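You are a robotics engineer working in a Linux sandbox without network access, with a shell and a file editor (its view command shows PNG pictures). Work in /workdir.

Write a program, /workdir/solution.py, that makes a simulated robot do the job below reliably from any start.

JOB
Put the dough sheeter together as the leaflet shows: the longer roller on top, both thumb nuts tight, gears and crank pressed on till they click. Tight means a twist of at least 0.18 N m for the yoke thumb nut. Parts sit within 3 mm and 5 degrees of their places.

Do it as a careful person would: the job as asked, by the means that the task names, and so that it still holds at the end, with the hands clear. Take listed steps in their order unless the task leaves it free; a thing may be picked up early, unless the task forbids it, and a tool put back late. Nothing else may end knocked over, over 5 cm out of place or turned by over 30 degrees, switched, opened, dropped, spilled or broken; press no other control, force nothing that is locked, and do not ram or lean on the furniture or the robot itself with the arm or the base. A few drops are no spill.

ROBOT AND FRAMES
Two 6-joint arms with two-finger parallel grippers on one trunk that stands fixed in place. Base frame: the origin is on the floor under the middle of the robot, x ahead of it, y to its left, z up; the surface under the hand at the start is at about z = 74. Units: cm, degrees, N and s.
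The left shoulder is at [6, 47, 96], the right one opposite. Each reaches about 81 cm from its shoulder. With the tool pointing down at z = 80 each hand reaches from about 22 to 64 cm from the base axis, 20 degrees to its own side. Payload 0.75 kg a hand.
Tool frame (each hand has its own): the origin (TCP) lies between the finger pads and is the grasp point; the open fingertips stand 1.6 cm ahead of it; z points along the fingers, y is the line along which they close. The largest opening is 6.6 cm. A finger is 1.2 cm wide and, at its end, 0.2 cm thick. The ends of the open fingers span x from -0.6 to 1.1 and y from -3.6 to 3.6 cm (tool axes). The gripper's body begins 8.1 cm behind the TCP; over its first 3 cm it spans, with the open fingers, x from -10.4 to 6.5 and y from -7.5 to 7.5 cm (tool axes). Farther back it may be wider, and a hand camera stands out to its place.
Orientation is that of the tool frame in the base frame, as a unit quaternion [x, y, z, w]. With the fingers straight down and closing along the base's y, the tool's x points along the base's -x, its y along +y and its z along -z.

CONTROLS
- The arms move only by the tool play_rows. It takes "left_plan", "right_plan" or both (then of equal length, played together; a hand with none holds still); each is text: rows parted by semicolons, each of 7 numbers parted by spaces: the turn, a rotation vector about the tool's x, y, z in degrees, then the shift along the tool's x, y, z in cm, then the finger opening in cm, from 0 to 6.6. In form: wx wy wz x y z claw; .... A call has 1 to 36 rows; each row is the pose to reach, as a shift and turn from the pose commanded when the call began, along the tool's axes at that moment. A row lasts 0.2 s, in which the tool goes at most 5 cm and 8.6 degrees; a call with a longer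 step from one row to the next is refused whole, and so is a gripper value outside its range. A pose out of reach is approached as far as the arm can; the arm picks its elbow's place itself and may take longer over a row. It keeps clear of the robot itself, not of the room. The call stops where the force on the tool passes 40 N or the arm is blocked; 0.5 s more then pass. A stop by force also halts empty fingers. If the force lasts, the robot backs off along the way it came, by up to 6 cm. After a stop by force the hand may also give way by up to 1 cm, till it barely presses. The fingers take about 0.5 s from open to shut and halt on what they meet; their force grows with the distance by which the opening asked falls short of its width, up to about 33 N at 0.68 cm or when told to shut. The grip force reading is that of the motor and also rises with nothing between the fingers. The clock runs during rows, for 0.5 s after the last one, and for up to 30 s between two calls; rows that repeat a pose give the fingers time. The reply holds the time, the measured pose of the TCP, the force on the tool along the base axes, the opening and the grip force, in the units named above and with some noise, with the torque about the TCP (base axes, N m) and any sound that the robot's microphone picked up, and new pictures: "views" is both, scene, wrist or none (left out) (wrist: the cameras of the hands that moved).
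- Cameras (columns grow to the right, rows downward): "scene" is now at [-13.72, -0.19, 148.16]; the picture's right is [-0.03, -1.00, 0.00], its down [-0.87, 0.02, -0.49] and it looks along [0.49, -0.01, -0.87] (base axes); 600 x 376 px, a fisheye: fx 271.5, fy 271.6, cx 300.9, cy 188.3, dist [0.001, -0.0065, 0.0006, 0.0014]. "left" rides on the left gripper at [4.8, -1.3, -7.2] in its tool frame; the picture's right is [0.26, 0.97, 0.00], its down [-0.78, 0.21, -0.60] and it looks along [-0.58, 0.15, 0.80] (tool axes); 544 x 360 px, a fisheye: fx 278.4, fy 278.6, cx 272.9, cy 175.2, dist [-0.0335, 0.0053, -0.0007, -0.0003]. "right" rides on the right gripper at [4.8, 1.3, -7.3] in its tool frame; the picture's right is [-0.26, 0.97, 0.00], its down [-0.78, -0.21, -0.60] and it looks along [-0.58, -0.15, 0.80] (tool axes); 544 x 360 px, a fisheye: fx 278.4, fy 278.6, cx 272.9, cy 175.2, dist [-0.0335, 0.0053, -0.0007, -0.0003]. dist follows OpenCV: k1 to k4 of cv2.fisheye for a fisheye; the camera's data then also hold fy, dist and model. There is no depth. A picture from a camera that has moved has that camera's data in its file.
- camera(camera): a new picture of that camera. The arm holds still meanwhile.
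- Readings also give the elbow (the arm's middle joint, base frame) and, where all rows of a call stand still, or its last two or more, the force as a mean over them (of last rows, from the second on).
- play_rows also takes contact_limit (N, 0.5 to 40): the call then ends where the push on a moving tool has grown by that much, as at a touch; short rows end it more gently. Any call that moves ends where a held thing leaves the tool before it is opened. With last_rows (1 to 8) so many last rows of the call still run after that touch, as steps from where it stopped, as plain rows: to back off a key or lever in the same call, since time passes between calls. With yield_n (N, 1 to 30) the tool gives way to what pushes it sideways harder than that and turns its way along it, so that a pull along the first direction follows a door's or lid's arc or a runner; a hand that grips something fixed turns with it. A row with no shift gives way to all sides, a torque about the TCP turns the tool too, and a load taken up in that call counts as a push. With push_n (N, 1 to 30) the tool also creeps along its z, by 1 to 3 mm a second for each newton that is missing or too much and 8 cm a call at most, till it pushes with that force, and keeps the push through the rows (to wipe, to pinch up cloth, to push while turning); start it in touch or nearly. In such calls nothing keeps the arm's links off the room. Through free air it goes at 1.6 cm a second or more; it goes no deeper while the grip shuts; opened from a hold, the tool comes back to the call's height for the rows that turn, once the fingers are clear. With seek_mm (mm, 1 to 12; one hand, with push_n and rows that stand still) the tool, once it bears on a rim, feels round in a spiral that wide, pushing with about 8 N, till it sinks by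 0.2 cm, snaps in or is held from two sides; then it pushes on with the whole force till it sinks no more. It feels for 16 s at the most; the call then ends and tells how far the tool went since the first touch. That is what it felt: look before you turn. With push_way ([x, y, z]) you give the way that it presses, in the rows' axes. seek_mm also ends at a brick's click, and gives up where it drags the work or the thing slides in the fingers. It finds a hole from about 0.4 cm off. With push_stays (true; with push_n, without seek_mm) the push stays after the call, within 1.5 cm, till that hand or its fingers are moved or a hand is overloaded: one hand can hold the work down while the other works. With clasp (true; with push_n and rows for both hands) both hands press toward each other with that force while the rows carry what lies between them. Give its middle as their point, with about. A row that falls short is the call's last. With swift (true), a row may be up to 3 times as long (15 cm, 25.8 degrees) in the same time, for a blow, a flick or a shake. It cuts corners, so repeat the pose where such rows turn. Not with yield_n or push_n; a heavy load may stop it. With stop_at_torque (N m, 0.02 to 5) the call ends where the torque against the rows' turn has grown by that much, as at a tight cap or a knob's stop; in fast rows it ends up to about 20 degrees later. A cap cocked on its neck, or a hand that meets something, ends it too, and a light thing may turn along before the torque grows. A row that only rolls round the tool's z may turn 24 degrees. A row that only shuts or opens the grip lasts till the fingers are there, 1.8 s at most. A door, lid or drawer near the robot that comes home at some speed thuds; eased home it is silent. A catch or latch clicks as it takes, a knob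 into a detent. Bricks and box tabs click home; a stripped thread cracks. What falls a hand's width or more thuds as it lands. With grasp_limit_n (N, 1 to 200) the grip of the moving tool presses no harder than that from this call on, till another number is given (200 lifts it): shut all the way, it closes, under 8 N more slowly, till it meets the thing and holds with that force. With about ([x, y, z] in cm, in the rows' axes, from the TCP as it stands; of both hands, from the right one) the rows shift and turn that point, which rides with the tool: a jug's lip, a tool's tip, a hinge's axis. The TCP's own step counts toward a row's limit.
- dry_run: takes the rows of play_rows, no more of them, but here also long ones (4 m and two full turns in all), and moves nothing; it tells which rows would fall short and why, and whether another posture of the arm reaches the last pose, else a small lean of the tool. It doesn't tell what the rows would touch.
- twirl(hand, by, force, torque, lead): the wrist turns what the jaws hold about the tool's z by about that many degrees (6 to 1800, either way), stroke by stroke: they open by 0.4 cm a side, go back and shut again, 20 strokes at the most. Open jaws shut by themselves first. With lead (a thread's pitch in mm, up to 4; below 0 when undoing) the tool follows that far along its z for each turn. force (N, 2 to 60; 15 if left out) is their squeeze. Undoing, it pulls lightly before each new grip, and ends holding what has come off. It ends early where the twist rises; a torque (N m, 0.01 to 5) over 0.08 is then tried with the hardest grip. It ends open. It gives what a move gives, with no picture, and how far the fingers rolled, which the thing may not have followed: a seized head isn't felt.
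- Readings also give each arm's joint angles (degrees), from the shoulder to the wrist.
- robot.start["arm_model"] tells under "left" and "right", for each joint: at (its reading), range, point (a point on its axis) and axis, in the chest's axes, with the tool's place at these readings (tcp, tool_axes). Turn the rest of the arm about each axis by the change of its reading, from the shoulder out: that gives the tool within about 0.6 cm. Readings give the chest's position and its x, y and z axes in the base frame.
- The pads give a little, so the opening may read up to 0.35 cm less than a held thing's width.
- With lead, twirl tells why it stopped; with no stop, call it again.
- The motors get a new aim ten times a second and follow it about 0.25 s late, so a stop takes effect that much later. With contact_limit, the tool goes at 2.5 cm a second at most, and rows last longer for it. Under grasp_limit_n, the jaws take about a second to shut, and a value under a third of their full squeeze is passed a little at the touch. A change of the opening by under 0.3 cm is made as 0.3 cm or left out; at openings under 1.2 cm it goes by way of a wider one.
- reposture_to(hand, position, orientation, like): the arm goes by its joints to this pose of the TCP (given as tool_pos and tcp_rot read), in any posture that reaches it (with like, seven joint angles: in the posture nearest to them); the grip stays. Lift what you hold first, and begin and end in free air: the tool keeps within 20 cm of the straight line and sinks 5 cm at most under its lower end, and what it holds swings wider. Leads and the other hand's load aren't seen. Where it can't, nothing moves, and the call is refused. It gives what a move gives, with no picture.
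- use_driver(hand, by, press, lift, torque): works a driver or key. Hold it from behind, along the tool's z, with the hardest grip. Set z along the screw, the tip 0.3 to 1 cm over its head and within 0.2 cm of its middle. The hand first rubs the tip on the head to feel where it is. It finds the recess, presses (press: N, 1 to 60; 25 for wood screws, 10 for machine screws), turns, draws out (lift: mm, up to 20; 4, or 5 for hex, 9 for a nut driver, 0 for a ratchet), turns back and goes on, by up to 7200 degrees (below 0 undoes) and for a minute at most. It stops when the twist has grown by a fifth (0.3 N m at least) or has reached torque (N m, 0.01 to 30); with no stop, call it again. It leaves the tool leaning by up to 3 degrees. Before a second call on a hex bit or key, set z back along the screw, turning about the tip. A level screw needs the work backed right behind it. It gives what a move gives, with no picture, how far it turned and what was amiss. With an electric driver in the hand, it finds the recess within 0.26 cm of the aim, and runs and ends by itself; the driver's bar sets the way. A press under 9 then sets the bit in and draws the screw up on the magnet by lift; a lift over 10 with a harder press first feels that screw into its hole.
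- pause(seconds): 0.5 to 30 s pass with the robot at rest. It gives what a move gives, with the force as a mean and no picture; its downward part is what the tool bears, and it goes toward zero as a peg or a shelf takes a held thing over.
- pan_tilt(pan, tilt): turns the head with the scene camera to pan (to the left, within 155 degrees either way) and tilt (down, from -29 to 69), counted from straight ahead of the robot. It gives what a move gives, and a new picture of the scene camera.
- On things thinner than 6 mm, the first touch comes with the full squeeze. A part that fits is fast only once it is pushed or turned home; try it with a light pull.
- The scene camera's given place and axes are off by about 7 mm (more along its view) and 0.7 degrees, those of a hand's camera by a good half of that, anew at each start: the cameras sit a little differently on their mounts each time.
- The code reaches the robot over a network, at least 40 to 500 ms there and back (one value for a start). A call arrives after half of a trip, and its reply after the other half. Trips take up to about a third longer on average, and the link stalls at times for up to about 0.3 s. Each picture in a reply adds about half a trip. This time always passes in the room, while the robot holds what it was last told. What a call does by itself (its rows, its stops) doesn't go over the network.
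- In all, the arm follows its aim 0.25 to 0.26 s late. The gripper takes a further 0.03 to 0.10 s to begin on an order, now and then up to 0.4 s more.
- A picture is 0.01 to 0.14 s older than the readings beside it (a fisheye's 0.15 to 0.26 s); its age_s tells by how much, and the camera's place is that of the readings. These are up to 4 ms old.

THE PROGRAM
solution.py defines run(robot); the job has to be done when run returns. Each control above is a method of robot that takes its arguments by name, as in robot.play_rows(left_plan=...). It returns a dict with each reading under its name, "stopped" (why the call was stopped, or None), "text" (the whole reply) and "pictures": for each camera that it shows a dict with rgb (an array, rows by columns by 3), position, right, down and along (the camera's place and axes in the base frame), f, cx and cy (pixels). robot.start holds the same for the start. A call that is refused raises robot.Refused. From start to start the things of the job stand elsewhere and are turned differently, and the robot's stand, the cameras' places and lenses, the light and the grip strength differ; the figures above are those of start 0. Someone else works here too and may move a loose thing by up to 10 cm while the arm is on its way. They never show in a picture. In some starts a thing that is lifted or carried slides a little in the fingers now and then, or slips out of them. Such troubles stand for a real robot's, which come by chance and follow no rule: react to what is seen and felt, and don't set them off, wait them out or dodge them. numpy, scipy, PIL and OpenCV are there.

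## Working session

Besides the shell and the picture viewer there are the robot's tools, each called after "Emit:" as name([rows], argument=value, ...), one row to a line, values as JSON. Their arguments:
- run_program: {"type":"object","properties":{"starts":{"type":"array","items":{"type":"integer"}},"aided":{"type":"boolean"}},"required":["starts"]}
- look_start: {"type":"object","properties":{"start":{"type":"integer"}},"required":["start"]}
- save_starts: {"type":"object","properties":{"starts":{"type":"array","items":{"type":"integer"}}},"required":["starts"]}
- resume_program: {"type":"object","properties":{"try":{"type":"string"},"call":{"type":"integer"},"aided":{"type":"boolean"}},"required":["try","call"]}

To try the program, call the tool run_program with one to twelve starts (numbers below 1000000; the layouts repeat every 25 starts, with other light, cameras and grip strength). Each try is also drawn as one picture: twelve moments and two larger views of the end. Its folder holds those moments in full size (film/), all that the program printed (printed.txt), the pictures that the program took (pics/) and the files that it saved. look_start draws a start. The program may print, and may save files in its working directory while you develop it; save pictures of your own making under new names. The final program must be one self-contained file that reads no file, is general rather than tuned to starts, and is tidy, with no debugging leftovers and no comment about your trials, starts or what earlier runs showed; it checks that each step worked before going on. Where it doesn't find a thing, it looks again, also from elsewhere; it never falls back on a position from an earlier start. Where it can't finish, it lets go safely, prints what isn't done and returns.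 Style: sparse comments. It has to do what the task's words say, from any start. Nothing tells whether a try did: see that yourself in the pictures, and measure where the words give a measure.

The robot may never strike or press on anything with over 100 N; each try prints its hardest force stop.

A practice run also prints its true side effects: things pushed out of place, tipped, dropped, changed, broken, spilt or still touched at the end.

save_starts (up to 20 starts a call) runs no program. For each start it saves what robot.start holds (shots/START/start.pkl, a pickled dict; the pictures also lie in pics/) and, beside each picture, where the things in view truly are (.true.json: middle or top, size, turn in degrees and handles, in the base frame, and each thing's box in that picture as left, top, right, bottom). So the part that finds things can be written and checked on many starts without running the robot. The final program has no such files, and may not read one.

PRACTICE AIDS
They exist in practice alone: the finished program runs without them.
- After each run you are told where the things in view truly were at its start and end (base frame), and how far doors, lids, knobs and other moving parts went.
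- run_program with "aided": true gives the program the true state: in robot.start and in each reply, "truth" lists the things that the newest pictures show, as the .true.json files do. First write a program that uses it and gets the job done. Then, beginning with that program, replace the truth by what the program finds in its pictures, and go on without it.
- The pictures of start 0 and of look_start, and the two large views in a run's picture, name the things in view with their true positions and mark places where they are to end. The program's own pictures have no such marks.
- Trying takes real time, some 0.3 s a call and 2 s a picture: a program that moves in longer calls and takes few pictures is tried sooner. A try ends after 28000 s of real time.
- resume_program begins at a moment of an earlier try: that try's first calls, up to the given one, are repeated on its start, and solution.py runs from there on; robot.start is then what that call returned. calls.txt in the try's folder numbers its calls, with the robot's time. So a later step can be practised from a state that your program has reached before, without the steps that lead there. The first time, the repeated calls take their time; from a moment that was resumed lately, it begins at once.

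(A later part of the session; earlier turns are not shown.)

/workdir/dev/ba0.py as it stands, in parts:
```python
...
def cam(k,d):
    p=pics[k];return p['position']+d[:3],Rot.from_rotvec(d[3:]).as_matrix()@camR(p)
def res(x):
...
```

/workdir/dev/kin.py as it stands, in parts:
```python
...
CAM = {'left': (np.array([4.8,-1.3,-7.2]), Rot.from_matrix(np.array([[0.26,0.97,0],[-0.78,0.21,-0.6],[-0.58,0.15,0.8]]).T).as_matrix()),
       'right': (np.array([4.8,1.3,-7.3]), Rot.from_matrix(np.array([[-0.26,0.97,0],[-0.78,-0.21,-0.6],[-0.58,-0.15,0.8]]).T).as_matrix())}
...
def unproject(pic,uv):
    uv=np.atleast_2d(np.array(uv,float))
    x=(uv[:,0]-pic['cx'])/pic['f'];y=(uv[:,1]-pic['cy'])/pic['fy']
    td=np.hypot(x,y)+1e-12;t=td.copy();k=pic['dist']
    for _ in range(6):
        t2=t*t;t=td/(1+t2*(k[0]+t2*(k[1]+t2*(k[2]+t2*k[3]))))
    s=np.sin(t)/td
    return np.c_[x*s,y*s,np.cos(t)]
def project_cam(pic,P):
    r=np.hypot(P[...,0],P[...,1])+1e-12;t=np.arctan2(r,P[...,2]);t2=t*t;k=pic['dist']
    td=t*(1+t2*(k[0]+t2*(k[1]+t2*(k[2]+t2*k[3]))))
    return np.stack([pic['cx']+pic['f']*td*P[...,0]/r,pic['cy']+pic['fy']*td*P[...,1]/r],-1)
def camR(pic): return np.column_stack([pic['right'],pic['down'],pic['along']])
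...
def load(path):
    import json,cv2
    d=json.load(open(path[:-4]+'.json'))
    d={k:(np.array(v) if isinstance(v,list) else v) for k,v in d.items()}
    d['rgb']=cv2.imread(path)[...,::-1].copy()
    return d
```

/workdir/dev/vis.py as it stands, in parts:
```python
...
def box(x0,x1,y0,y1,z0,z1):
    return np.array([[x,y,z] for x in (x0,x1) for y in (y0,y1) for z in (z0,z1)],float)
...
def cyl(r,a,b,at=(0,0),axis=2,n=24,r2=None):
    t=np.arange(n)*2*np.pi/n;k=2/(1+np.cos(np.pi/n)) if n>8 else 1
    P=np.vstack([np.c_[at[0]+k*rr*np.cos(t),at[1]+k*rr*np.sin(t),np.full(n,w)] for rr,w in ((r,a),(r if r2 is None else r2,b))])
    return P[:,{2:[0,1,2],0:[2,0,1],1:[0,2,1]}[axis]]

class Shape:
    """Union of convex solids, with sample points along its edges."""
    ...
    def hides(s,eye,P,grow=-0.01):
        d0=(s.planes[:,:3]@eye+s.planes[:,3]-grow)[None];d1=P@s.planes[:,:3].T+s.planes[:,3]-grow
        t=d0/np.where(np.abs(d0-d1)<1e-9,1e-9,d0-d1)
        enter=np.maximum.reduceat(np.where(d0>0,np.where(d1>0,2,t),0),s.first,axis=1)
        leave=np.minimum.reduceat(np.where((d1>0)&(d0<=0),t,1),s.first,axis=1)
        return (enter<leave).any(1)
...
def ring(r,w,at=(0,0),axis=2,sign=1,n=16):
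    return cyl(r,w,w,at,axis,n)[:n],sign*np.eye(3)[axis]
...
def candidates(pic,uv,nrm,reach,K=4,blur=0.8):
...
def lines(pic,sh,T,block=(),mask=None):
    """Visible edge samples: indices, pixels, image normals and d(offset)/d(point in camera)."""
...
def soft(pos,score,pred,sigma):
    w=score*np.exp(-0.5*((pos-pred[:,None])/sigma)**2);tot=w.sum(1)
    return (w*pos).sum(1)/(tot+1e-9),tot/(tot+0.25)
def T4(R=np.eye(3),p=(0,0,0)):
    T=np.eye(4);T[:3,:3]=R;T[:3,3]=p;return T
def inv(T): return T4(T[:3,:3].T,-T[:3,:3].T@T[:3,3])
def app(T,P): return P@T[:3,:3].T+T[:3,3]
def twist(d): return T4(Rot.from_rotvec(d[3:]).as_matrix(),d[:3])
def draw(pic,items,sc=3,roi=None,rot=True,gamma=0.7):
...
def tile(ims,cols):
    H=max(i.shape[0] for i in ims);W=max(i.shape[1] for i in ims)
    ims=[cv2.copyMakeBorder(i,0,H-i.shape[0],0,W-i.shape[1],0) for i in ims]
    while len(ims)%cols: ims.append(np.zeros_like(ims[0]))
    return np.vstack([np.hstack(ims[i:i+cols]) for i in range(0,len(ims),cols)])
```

```bash
cd /workdir; python3 - <<'E'
import json,glob
L=json.load(open('runs/007_start3/log.json'))
F=[f for f in sorted(glob.glob('runs/007_start3/pics/*.png')) if '/000' not in f]
for f,(k,v) in zip(F,L.items()): print(f[-13:],v['tag'],v[v['hand']+'_width'],v[v['hand']+'_finger_force'],v[v['hand']+'_tool_pos'])
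E
cd dev; python3 - <<'E'
from vis import *
import glob
F=[f for f in sorted(glob.glob('/workdir/runs/007_start3/pics/*.png')) if '/000' not in f]
ims=[draw(load(F[i]),[],sc=1.7,rot=False,gamma=.5) for i in (0,1,4,5,10,11)]
cv2.imwrite('/workdir/tmp/m.png',tile(ims,2))
E
```

```text
Traceback (most recent call last):
  File "<stdin>", line 4, in <module>
KeyError: 'left_width'
```

View /workdir/tmp/m.png

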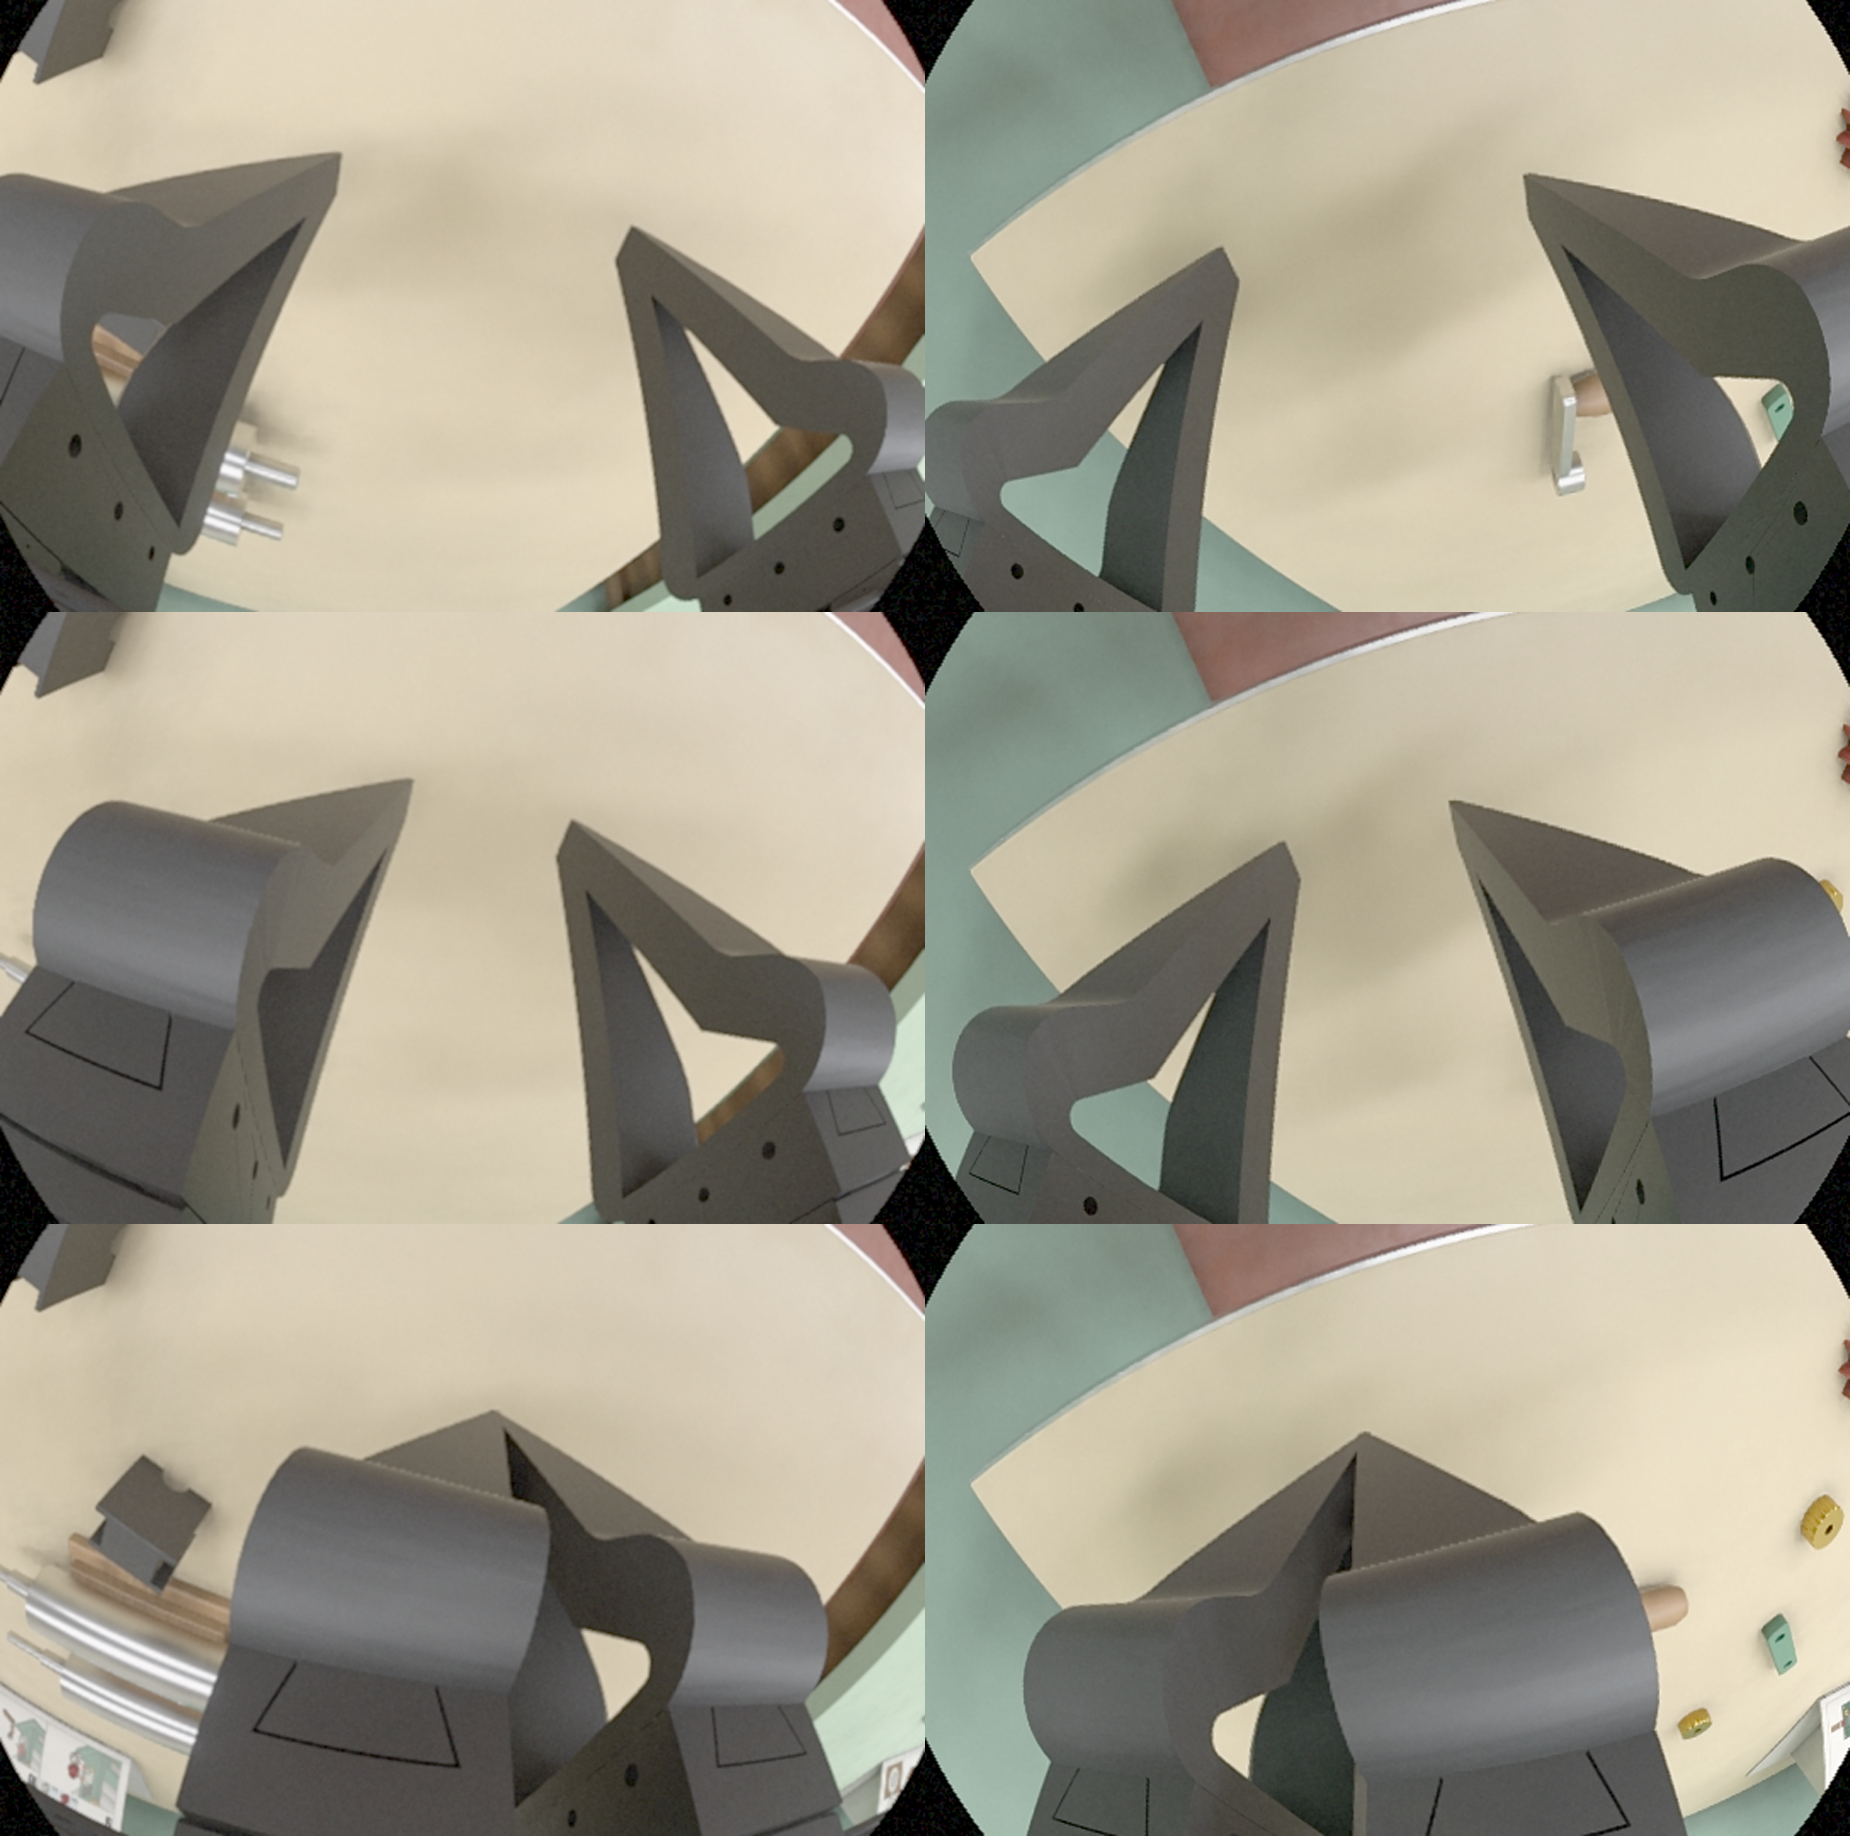

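```bash
cd /workdir/dev; python3 -c "
import json;L=json.load(open('/workdir/runs/007_start3/log.json'));print(L['0'].keys())"; cat > fg0.py <<'E'
from vis import *
import glob
from scipy.optimize import least_squares
np.set_printoptions(suppress=True,precision=2,linewidth=200)
F=[f for f in sorted(glob.glob('/workdir/runs/007_start3/pics/*.png')) if '/000' not in f]
import pickle
d=pickle.load(open('/workdir/shots/3/start.pkl','rb'))
for h in ('left','right'):
    R=Rot.from_quat(d[h+'_tcp_rot']).as_matrix();p=d['pictures'][h]
    print(h,R.T@(p['position']-d[h+'_tool_pos']),(R.T@camR(p)).T.round(4).tolist())
obs={'right':[(-3.3,(925,0),dict(A=(1222,247),B=(1239,281),C=(1202,322),D=(1080,465),H1=(1017,571),H2=(1078,608))),
 (3.3,(925,0),dict(A=(1527,175),B=(1529,217),C=(1562,245),D=(1713,378),H1=(1800,513),H2=(1750,565),H3=(1713,597),E=(1686,570))),
 (-1.75,(925,612),dict(A=(1284,842),B=(1300,880),C=(1270,917),D=(1155,1077),H1=(1090,1206))),(1.75,(925,612),dict(A=(1452,801),H1=(1640,1191)))],
 'left':[(3.3,(0,0),dict(A=(632,227),B=(616,261),C=(653,295),D=(779,427),H1=(839,524),H2=(779,568),H3=(727,599),E=(697,577))),
 (-3.3,(0,0),dict(A=(341,153),B=(336,193),C=(305,216),H1=(75,445),H2=(118,511),H3=(151,552),E=(179,526))),
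 (1.75,(0,612),dict(A=(572,821),B=(557,857),C=(587,892),D=(702,1029),H1=(768,1150),H2=(703,1194),E=(624,1198))),(-1.75,(0,612),dict(A=(413,779),H1=(236,1114),H2=(255,1168),C=(386,848)))]}
names=['A','B','C','D','H1','H2','H3','E']
pics={'left':load(F[0]),'right':load(F[1])}
def res(x):
    r=[]
    for hi,h in enumerate(obs):
        d=x[16+6*hi:22+6*hi];c=CAM[h][0]+d[:3];R=Rot.from_rotvec(d[3:]).as_matrix()@CAM[h][1]
        for y,o,ob in obs[h]:
            y=y if abs(y)>3 else np.sign(y)*x[28]
            for n,u in ob.items():
                k=names.index(n);P=np.array([x[2*k],y,x[2*k+1]])
                r+=list(project_cam(pics[h],(P-c)@R)-((np.array(u)-o+.5)/1.7-.5))
        r+=list(d[:3]/.25)+list(d[3:]/.006)
    return np.array(r)
s=least_squares(res,np.r_[0,1.6,-.6,1.6,0,0,1,-3,1,-7,0,-7,-1,-7,-2,-6,np.zeros(12),1.75],loss='soft_l1')
print(dict(zip(names,s.x[:16].reshape(-1,2).round(2).tolist())),s.x[16:],np.sqrt(np.mean(s.fun**2)))
ims=[]
for hi,h in enumerate(obs):
    d=s.x[16+6*hi:22+6*hi];c=CAM[h][0]+d[:3];R=Rot.from_rotvec(d[3:]).as_matrix()@CAM[h][1]
    X,Z=np.meshgrid(np.arange(-4,5,1/70),np.arange(2.5,-9,-1/70))
    for y in (3.3*(-1 if h=='right' else 1),):
        uv=project_cam(pics[h],(np.stack([X,X*0+y,Z],-1)-c)@R).astype(np.float32)
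        im=cv2.remap((255*(pics[h]['rgb'][...,::-1]/255)**.5).astype(np.uint8),uv,None,cv2.INTER_CUBIC)
        for x in range(-4,5): cv2.line(im,((x+4)*70,0),((x+4)*70,900),(0,255,255),1);cv2.putText(im,str(x),((x+4)*70+2,15),0,.5,(0,0,255))
        for z in range(-8,3): cv2.line(im,(0,int((2.5-z)*70)),(900,int((2.5-z)*70)),(0,255,255),1);cv2.putText(im,str(z),(2,int((2.5-z)*70)),0,.5,(0,0,255))
        ims.append(im)
cv2.imwrite('/workdir/tmp/m.png',tile(ims,2))
pickle.dump(s.x,open('/workdir/tmp/fg0.pkl','wb'))
E
python3 fg0.py
```

```text
dict_keys(['tag', 'hand', 'stopped', 'taken', 'truth'])
left [ 4.84 -1.28 -7.19] [[0.2566, 0.9665, 0.0001], [-0.776, 0.2061, -0.5961], [-0.5762, 0.1529, 0.8029]]
right [ 4.84  1.22 -7.33] [[-0.2561, 0.9667, 0.0018], [-0.7761, -0.2045, -0.5964], [-0.5762, -0.1541, 0.8026]]
{'A': [0.96, 1.63], 'B': [0.03, 1.59], 'C': [0.58, -0.51], 'D': [1.75, -4.7], 'H1': [2.03, -6.31], 'H2': [1.05, -6.31], 'H3': [0.07, -6.32], 'E': [-0.42, -5.77]} [ 0.1  -0.09  0.27 -0.    0.01 -0.02 -0.1   0.01 -0.27  0.01 -0.01  0.01  2.02] 2.9778185054314292
```

View /workdir/tmp/m.png

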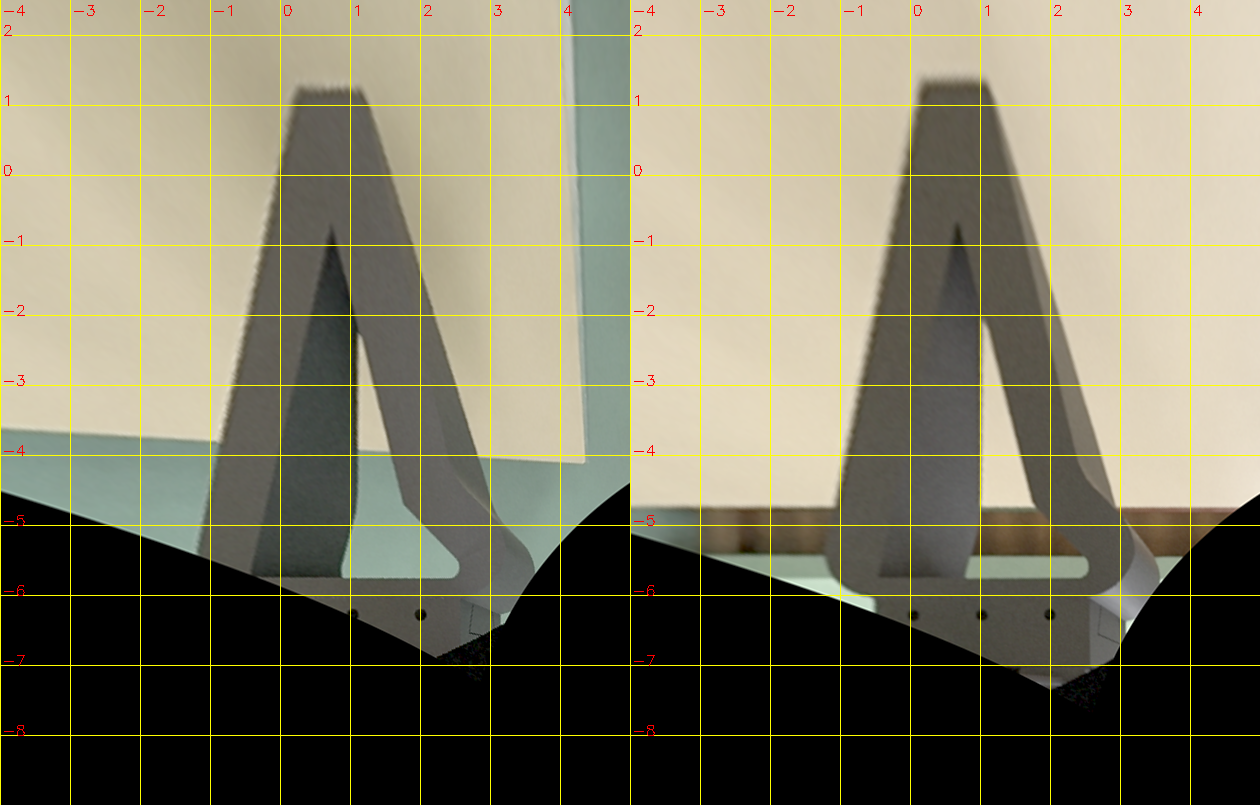

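```bash
cd /workdir/dev; python3 - <<'E'
s=open('fg0.py').read()
s=s.replace("P=np.array([x[2*k],y,x[2*k+1]])","P=np.array([x[2*k],y+np.sign(y)*(x[29]+x[30]*x[2*k+1]),x[2*k+1]])").replace("np.zeros(12),1.75]","np.zeros(12),1.75,0,0]")
s=s.replace("y=y if abs(y)>3 else np.sign(y)*x[28]","y=y if abs(y)>3 or abs(y)<.1 else np.sign(y)*x[28]")
s=s.replace("(1.75,(925,612),dict(A=(1452,801),H1=(1640,1191)))]","(1.75,(925,612),dict(A=(1452,801),H1=(1640,1191))),(-0.001,(925,1224),dict(A=(1364,1432),D=(1287,1682)))]")
s=s.replace("C=(386,848)))]}","C=(386,848))),(0.001,(0,1224),dict(A=(496,1411),D=(580,1628),H1=(631,1775),H2=(572,1817)))]}")
s=s.replace("X*0+y,Z","y+np.sign(y)*(s.x[29]+s.x[30]*Z),Z").replace("s.x[16:],","s.x[16:].round(3).tolist(),")
open('fg0.py','w').write(s)
E
python3 fg0.py
```

```text
left [ 4.84 -1.28 -7.19] [[0.2566, 0.9665, 0.0001], [-0.776, 0.2061, -0.5961], [-0.5762, 0.1529, 0.8029]]
right [ 4.84  1.22 -7.33] [[-0.2561, 0.9667, 0.0018], [-0.7761, -0.2045, -0.5964], [-0.5762, -0.1541, 0.8026]]
{'A': [1.05, 1.53], 'B': [0.08, 1.56], 'C': [0.44, -0.26], 'D': [1.3, -4.32], 'H1': [1.47, -6.12], 'H2': [0.3, -6.12], 'H3': [-0.88, -6.12], 'E': [-1.37, -5.49]} [0.124, 0.214, 0.33, 0.006, 0.002, -0.01, -0.124, -0.315, -0.33, -0.003, -0.001, 0.005, 1.789, 0.114, -0.091] 0.8317508678665408
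```

View /workdir/tmp/m.png

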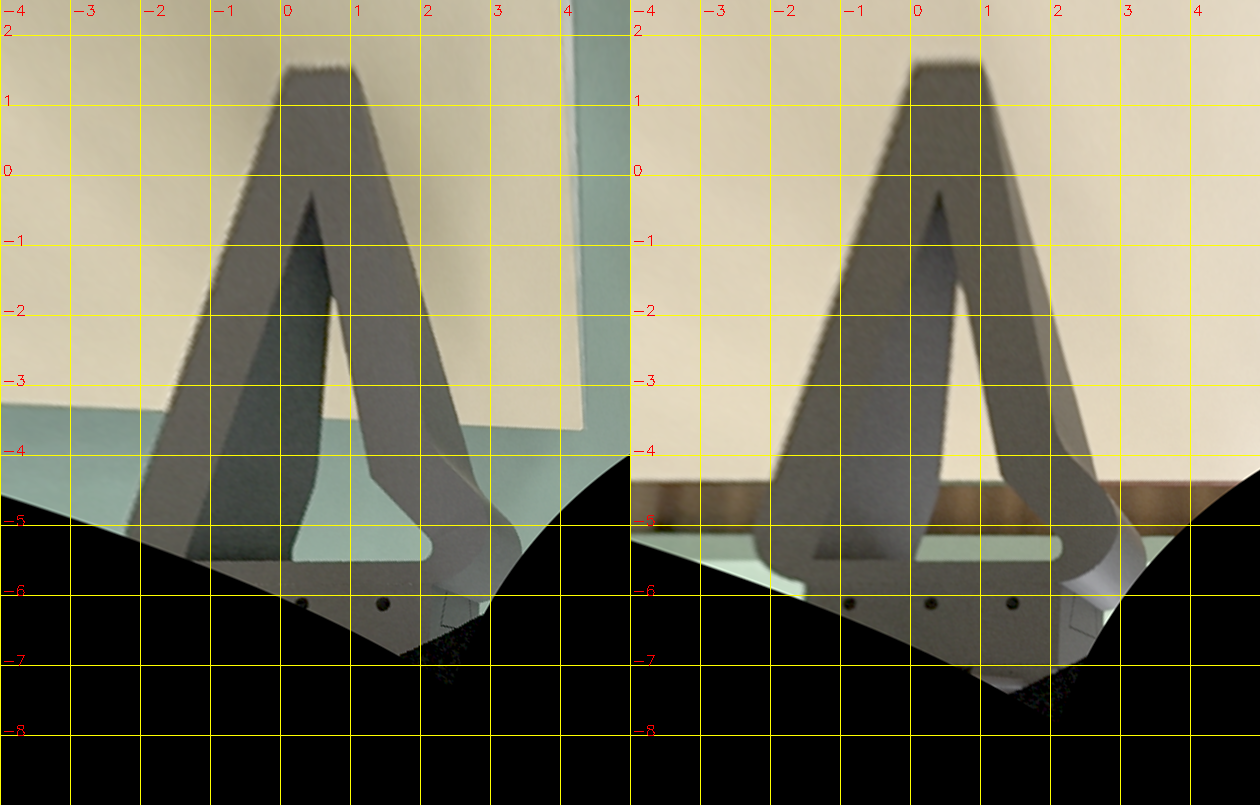

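```bash
cd /workdir/dev; cat >> shapefit.py <<'E'

def genfit(views,par,free,sig,sched=(6,4,3,2,2,2),verbose=True,step=.25):
    """views: list of (pic, fn(par)->(solids,marks,T), opts). sig: prior sd per key (about the initial value)."""
    par=dict(par);p0=dict(par)
    for reach in sched:
        rows=[]
        for pic,fn,opt in views:
            S,M,T=fn(par);sh=Shape(S,marks=M,step=step,mute=opt.get('mute',()))
            i,P,uv,nrm,J,L=lines(pic,sh,T,opt['block'](par) if 'block' in opt else (),opt.get('mask'))
            if not len(i): continue
            pos,sc=candidates(pic,uv,nrm,reach+1)
            a,b,t=sh.abt[i].T;a=a.astype(int);b=b.astype(int);A=np.zeros((len(i),len(free)))
            for j,k in enumerate(free):
                if 'keys' in opt and not opt['keys'](k): continue
                S2,M2,T2=fn({**par,k:par[k]+1e-4});V=app(T2,np.vstack(list(S2)+[m[0] for m in M2]))
                A[:,j]=(J*(V[a]*(1-t[:,None])+V[b]*t[:,None]-P)).sum(1)*1e4
            rows.append((A,pos,sc,np.minimum(1,L*step/3)))
        A,pos,sc,wl=[np.concatenate(x) for x in zip(*rows)]
        x=np.zeros(len(free));reg=np.array([1/sig(k)**2 for k in free]);off=np.array([p0[k]-par[k] for k in free])
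        for sg in np.geomspace(reach*.6,max(.7,reach*.25),8):
            tg,w=soft(pos,sc,A@x,sg);w=w*wl/sg**2*.3
            Hh=A.T@(A*w[:,None])+np.diag(reg);x=np.linalg.solve(Hh,A.T@(w*tg)+reg*off)
        for j,k in enumerate(free): par[k]+=x[j]
    sd=np.sqrt(np.diag(np.linalg.inv(Hh)))
    if verbose:
        tg,w=soft(pos,sc,A@x,1.)
        print('rms',np.sqrt((w*(tg-A@x)**2).sum()/w.sum()).round(2),'inl',w.mean().round(2),len(w))
        print(', '.join(f'{k}={par[k]:.3f}({sd[j]:.3f})' for j,k in enumerate(free) if '#' not in k))
    return par
def pose6(par,tag): return twist(np.array([par.get(f'{tag}#{i}',0.) for i in range(6)]))
E
cat > fg1.py <<'E'
from shapefit import *
import glob,pickle
F=[f for f in sorted(glob.glob('/workdir/runs/007_start3/pics/*.png')) if '/000' not in f]
x=pickle.load(open('/workdir/tmp/fg0.pkl','rb'))
P=dict(ax=1.05,az=1.55,bx=.08,nx=2.33,fx=-2.25,zb=-5.1,t0=.15,t1=2.2,t2=2.2,cx=2.25,cz=-5.1,cr=.7,y0=.114,sl=-.091,kx=2.15,kf=-1.5,t3=2.2,nx2=2.33,fx2=-2.25,
   hx=.3,hd=1.18,hz=-6.12,w0=6.6,w1=5,w2=3.55,w3=2,w4=.8,w5=0)
def finger(p,w,s):
    def V(pts):
        pts=np.array(pts,float);pts[:,1]=s*(w/2+p['y0']+p['sl']*pts[:,2]+pts[:,1]);return pts
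    S=[V([(p['ax'],0,p['az']),(p['bx'],0,p['az']),(p['nx'],0,p['zb']),(p['fx'],0,p['zb']),(p['ax'],p['t0'],p['az']),(p['bx'],p['t0'],p['az']),(p['nx2'],p['t1'],p['zb']),(p['fx2'],p['t1'],p['zb'])]),
       V(cyl(p['cr'],0,p['t2'],(p['cx'],p['cz']),axis=1)),V(box(p['kf'],p['kx'],0,p['t3'],-8,-5))]
    M=[(V(ring(.075,-.02,(p['hx']+k*p['hd'],p['hz']),axis=1,n=8)[0]),np.array([0,-s,0.])) for k in (-1,0,1)]
    return S,M
views=[]
for hi,h in enumerate(('left','right')):
    d=x[16+6*hi:22+6*hi];C=T4(Rot.from_rotvec(d[3:]).as_matrix()@CAM[h][1],CAM[h][0]+d[:3])
    for k in range(6):
        def fn(p,k=k,C=C,h=h):
            a,b=finger(p,p[f'w{k}'],1),finger(p,p[f'w{k}'],-1)
            return a[0]+b[0],a[1]+b[1],inv(C@pose6(p,h))
        views.append((load(F[2*k+hi]),fn,{}))
    for i in range(6): P[f'{h}#{i}']=0.
free=[k for k in P if k not in('zb','w0','hx','hz','fx2')]
sig=lambda k:(.2 if int(k[-1])<3 else .007) if '#' in k else .03 if k=='sl' else .3
P=genfit(views,P,free,sig,sched=(20,14,10,6,4,3,2,2),step=.15)
print({k:round(v,3) for k,v in P.items() if '#' in k})
pickle.dump(P,open('/workdir/tmp/fg1.pkl','wb'))
ims=[]
for i in (0,3,8,11):
    pic,fn,_=views[i];S,M,T=fn(P);ims.append(draw(pic,[(Shape(S,marks=M,step=.1),T)],sc=1.7,rot=False,gamma=.5))
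cv2.imwrite('/workdir/tmp/m.png',tile(ims,2))
E
python3 fg1.py
```

```text
rms 0.7 inl 0.38 4542
ax=1.146(0.036), az=1.590(0.112), bx=0.585(0.039), nx=2.310(0.034), fx=-1.967(0.042), t0=0.049(0.018), t1=2.121(0.042), t2=2.302(0.034), cx=2.384(0.033), cz=-5.383(0.015), cr=0.487(0.008), y0=-0.025(0.056), sl=-0.108(0.002), kx=2.170(0.031), kf=-2.074(0.042), t3=2.337(0.034), nx2=2.347(0.035), hd=1.139(0.025), w1=5.017(0.023), w2=3.551(0.043), w3=2.106(0.062), w4=0.944(0.078), w5=-0.063(0.092)
{'left#0': np.float64(-0.443), 'left#1': np.float64(0.092), 'left#2': np.float64(0.194), 'left#3': np.float64(-0.031), 'left#4': np.float64(-0.007), 'left#5': np.float64(-0.003), 'right#0': np.float64(0.456), 'right#1': np.float64(-0.226), 'right#2': np.float64(-0.313), 'right#3': np.float64(0.027), 'right#4': np.float64(-0.002), 'right#5': np.float64(-0.019)}
```

View /workdir/tmp/m.png

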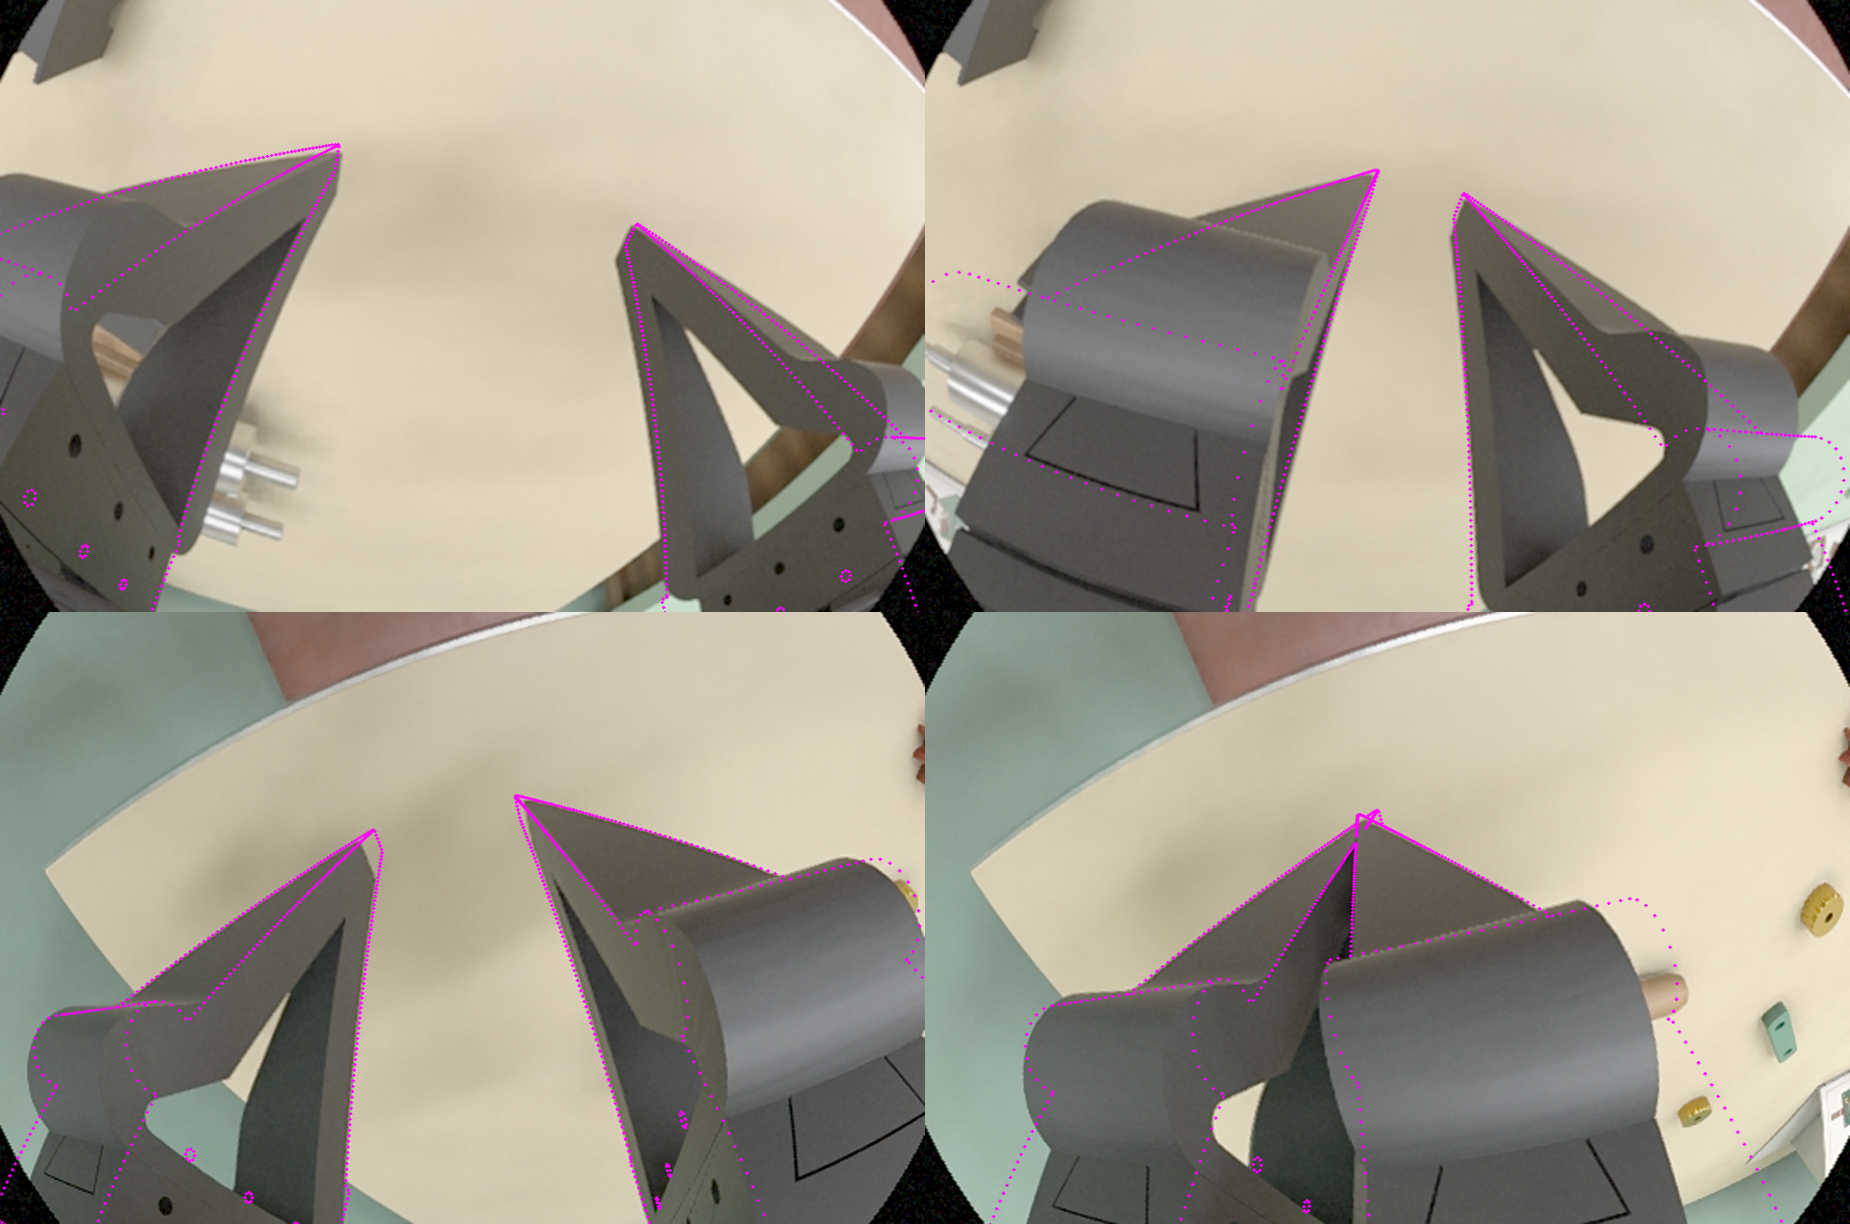

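```bash
cd /workdir/dev; sed -i 's/d=x\[16+6\*hi:22+6\*hi\]/d=x[22-6*hi:28-6*hi]/; s/sched=(20,14,10,6,4,3,2,2)/sched=(5,5,4,4,3,3,2,2)/; s/t1=2.2,t2=2.2/t1=1.7,t2=1.5/; s/t3=2.2/t3=1.5/' fg1.py; python3 fg1.py
```

```text
rms 0.53 inl 0.62 4175
ax=1.112(0.024), az=1.124(0.080), bx=0.194(0.025), nx=2.281(0.025), fx=-2.135(0.031), t0=0.182(0.014), t1=2.230(0.021), t2=1.772(0.019), cx=2.050(0.021), cz=-5.028(0.012), cr=0.803(0.010), y0=-0.119(0.041), sl=-0.105(0.001), kx=2.041(0.020), kf=-1.290(0.024), t3=1.378(0.015), nx2=2.323(0.028), hd=1.133(0.014), w1=5.104(0.017), w2=3.710(0.031), w3=2.321(0.046), w4=1.207(0.058), w5=0.251(0.068)
{'left#0': np.float64(0.019), 'left#1': np.float64(0.151), 'left#2': np.float64(0.153), 'left#3': np.float64(0.007), 'left#4': np.float64(0.004), 'left#5': np.float64(0.003), 'right#0': np.float64(-0.011), 'right#1': np.float64(0.187), 'right#2': np.float64(0.13), 'right#3': np.float64(0.008), 'right#4': np.float64(0.0), 'right#5': np.float64(-0.001)}
```

View /workdir/tmp/m.png

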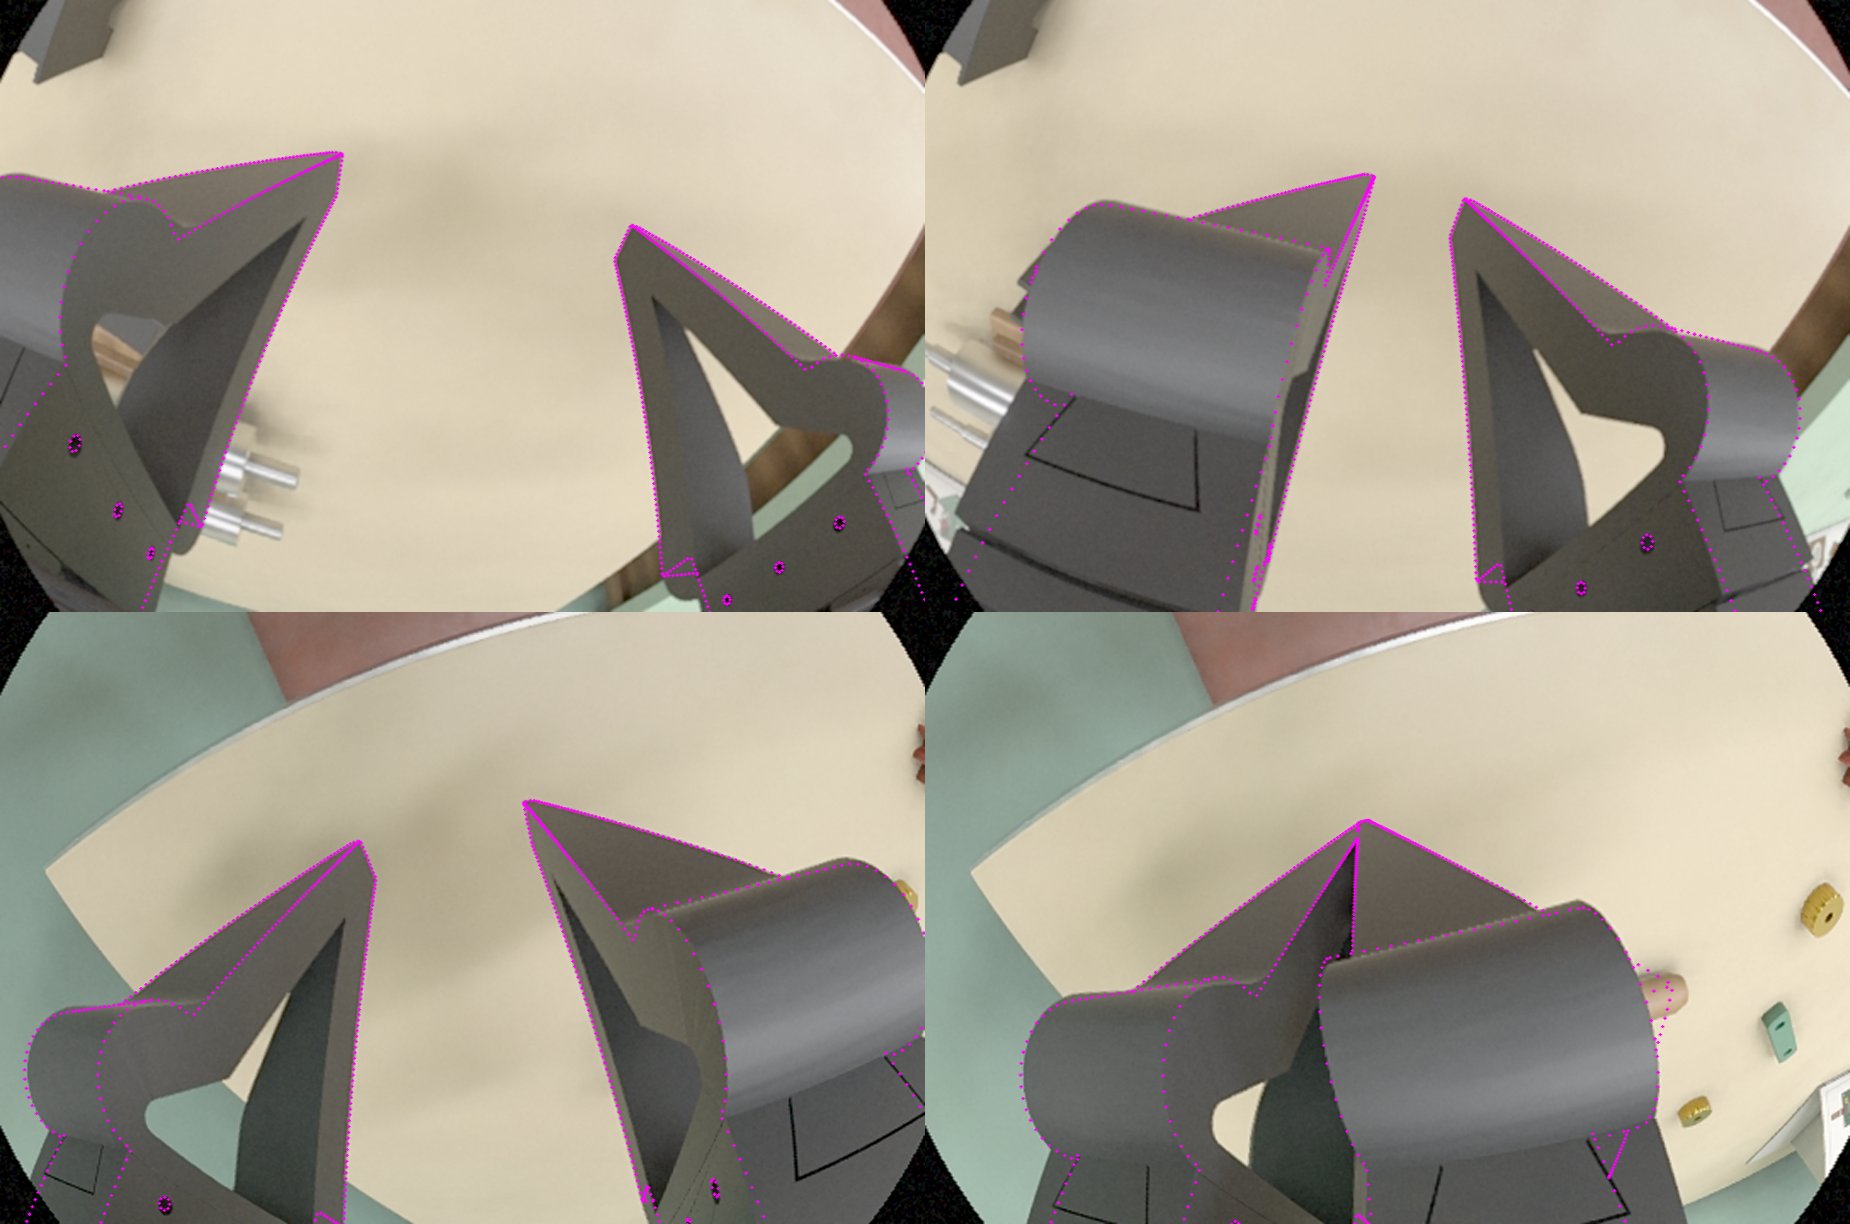

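```bash
cd /workdir/dev; sed -i "s/not in('zb','w0','hx','hz','fx2')/not in('zb','w0','w5','hx','hz','fx2')/; s/t3=1.5/t3=1.9/" fg1.py; python3 fg1.py
cat > fg2.py <<'E'
from shapefit import *
import pickle
np.set_printoptions(suppress=True,precision=3,linewidth=200)
src=open('fg1.py').read();exec(src[src.index('def finger'):src.index('views=[]')])
P=pickle.load(open('/workdir/tmp/fg1.pkl','rb'))
a,b=finger(P,6.6,1),finger(P,6.6,-1);sh=Shape(a[0]+b[0],marks=a[1]+b[1],step=.15,mute=(2,5))
CAM={'left':T4(Rot.from_matrix(np.array([[0.2562, 0.9666, 0], [-0.776, 0.2057, -0.5962], [-0.5762, 0.1528, 0.8029]]).T).as_matrix(),[4.84,-1.28,-7.19]),
'right':T4(Rot.from_matrix(np.array([[-0.2562, 0.9666, 0], [-0.776, -0.2057, -0.5962], [-0.5762, -0.1528, 0.8029]]).T).as_matrix(),[4.84,1.25,-7.33])}
out={'left':[],'right':[]}
for s in range(25):
    d=pickle.load(open(f'/workdir/shots/{s}/start.pkl','rb'))
    for h in out:
        pic=d['pictures'][h]
        R=Rot.from_quat(d[h+'_tcp_rot']).as_matrix();given=R.T@(pic['position']-d[h+'_tool_pos'])
        # grid search on dark mask
        im=cv2.GaussianBlur(pic['rgb'],(0,0),1.2).astype(float);dark=np.clip((75-im.max(2))/20,-1,1)*(im[...,1]-im[...,0]<12)-(im[...,1]-im[...,0]>=12)
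        T=inv(CAM[h]);i,Pc,uv,nrm,J,L=lines(pic,sh,T);k=sh.owner[i]%3==0
        X=sh.P[i][k];eye=CAM[h][:3,3];u2=project_cam(pic,app(T,X))
        sg=[]
        for sgn in (1,-1):
            r=unproject(pic,u2+sgn*3*nrm[k])@CAM[h][:3,:3].T;sg.append(sh.hides(eye,eye+r*30))
        sil=sg[0]!=sg[1];X=X[sil];n=(nrm[k]*np.where(sg[0],1,-1)[:,None])[sil]
        g=np.arange(-.9,.91,.1);G=np.stack(np.meshgrid(g,g,g),-1).reshape(-1,3)
        U=project_cam(pic,(X[None,::3]-eye-G[:,None])@CAM[h][:3,:3])
        f=lambda U:dark[np.clip(U[...,1].round().astype(int),0,359),np.clip(U[...,0].round().astype(int),0,543)]
        sc=sum((f(U+m*n[::3])-f(U-m*n[::3])).mean(1) for m in (2,5));g0=G[sc.argmax()]
        C=T4(CAM[h][:3,:3],eye+g0)
        p={f'c#{i}':0. for i in range(6)}
        p=genfit([(pic,lambda p:(a[0]+b[0],a[1]+b[1],inv(C@pose6(p,'c'))),{'mute':(2,5)})],p,list(p),lambda k:.3 if int(k[-1])<3 else .006,sched=(5,3,2),verbose=False,step=.15)
        C=C@pose6(p,'c');o=np.r_[C[:3,3]-given,np.degrees(Rot.from_matrix(CAM[h][:3,:3].T@C[:3,:3]).as_rotvec())]
        out[h].append(np.r_[o,given,sc.max(),pic['f'],pic['cx'],pic['cy']])
for h in out:
    o=np.array(out[h]);print(h,'\nmean',o.mean(0),'\nsd',o.std(0),'\nmin',o.min(0),'\nmax',o.max(0))
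E
python3 fg2.py
```

```text
rms 0.55 inl 0.62 4414
ax=1.120(0.023), az=1.401(0.021), bx=0.159(0.026), nx=2.359(0.008), fx=-2.252(0.011), t0=0.174(0.014), t1=2.380(0.009), t2=1.840(0.003), cx=2.092(0.009), cz=-4.975(0.005), cr=0.856(0.005), y0=0.032(0.004), sl=-0.105(0.001), kx=2.112(0.007), kf=-1.359(0.018), t3=1.821(0.006), nx2=2.390(0.009), hd=1.179(0.007), w1=5.045(0.006), w2=3.595(0.005), w3=2.149(0.005), w4=0.992(0.005)
{'left#0': np.float64(0.003), 'left#1': np.float64(0.038), 'left#2': np.float64(0.007), 'left#3': np.float64(0.003), 'left#4': np.float64(0.003), 'left#5': np.float64(0.003), 'right#0': np.float64(-0.002), 'right#1': np.float64(0.041), 'right#2': np.float64(0.006), 'right#3': np.float64(0.003), 'right#4': np.float64(0.001), 'right#5': np.float64(-0.001)}
left 
mean [  0.189   0.047  -0.056   0.033   0.111   0.014   4.819  -1.28   -7.19    3.464 278.4   272.9   175.2  ] 
sd [0.349 0.262 0.408 0.227 0.239 0.267 0.063 0.045 0.082 0.149 0.    0.    0.   ] 
min [ -0.487  -0.538  -0.858  -0.432  -0.328  -0.426   4.613  -1.354  -7.242   3.094 278.4   272.9   175.2  ] 
max [  1.138   0.492   0.784   0.585   0.573   0.517   4.918  -1.166  -6.809   3.685 278.4   272.9   175.2  ]
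right 
mean [  0.109  -0.039   0.114   0.036   0.159  -0.066   4.828   1.281  -7.337   3.475 278.4   272.9   175.2  ] 
sd [0.302 0.224 0.403 0.165 0.188 0.283 0.041 0.044 0.024 0.196 0.    0.    0.   ] 
min [ -0.533  -0.491  -0.643  -0.236  -0.212  -0.584   4.731   1.206  -7.382   2.802 278.4   272.9   175.2  ] 
max [  0.629   0.395   1.021   0.512   0.47    0.502   4.908   1.356  -7.254   3.733 278.4   272.9   175.2  ]
```

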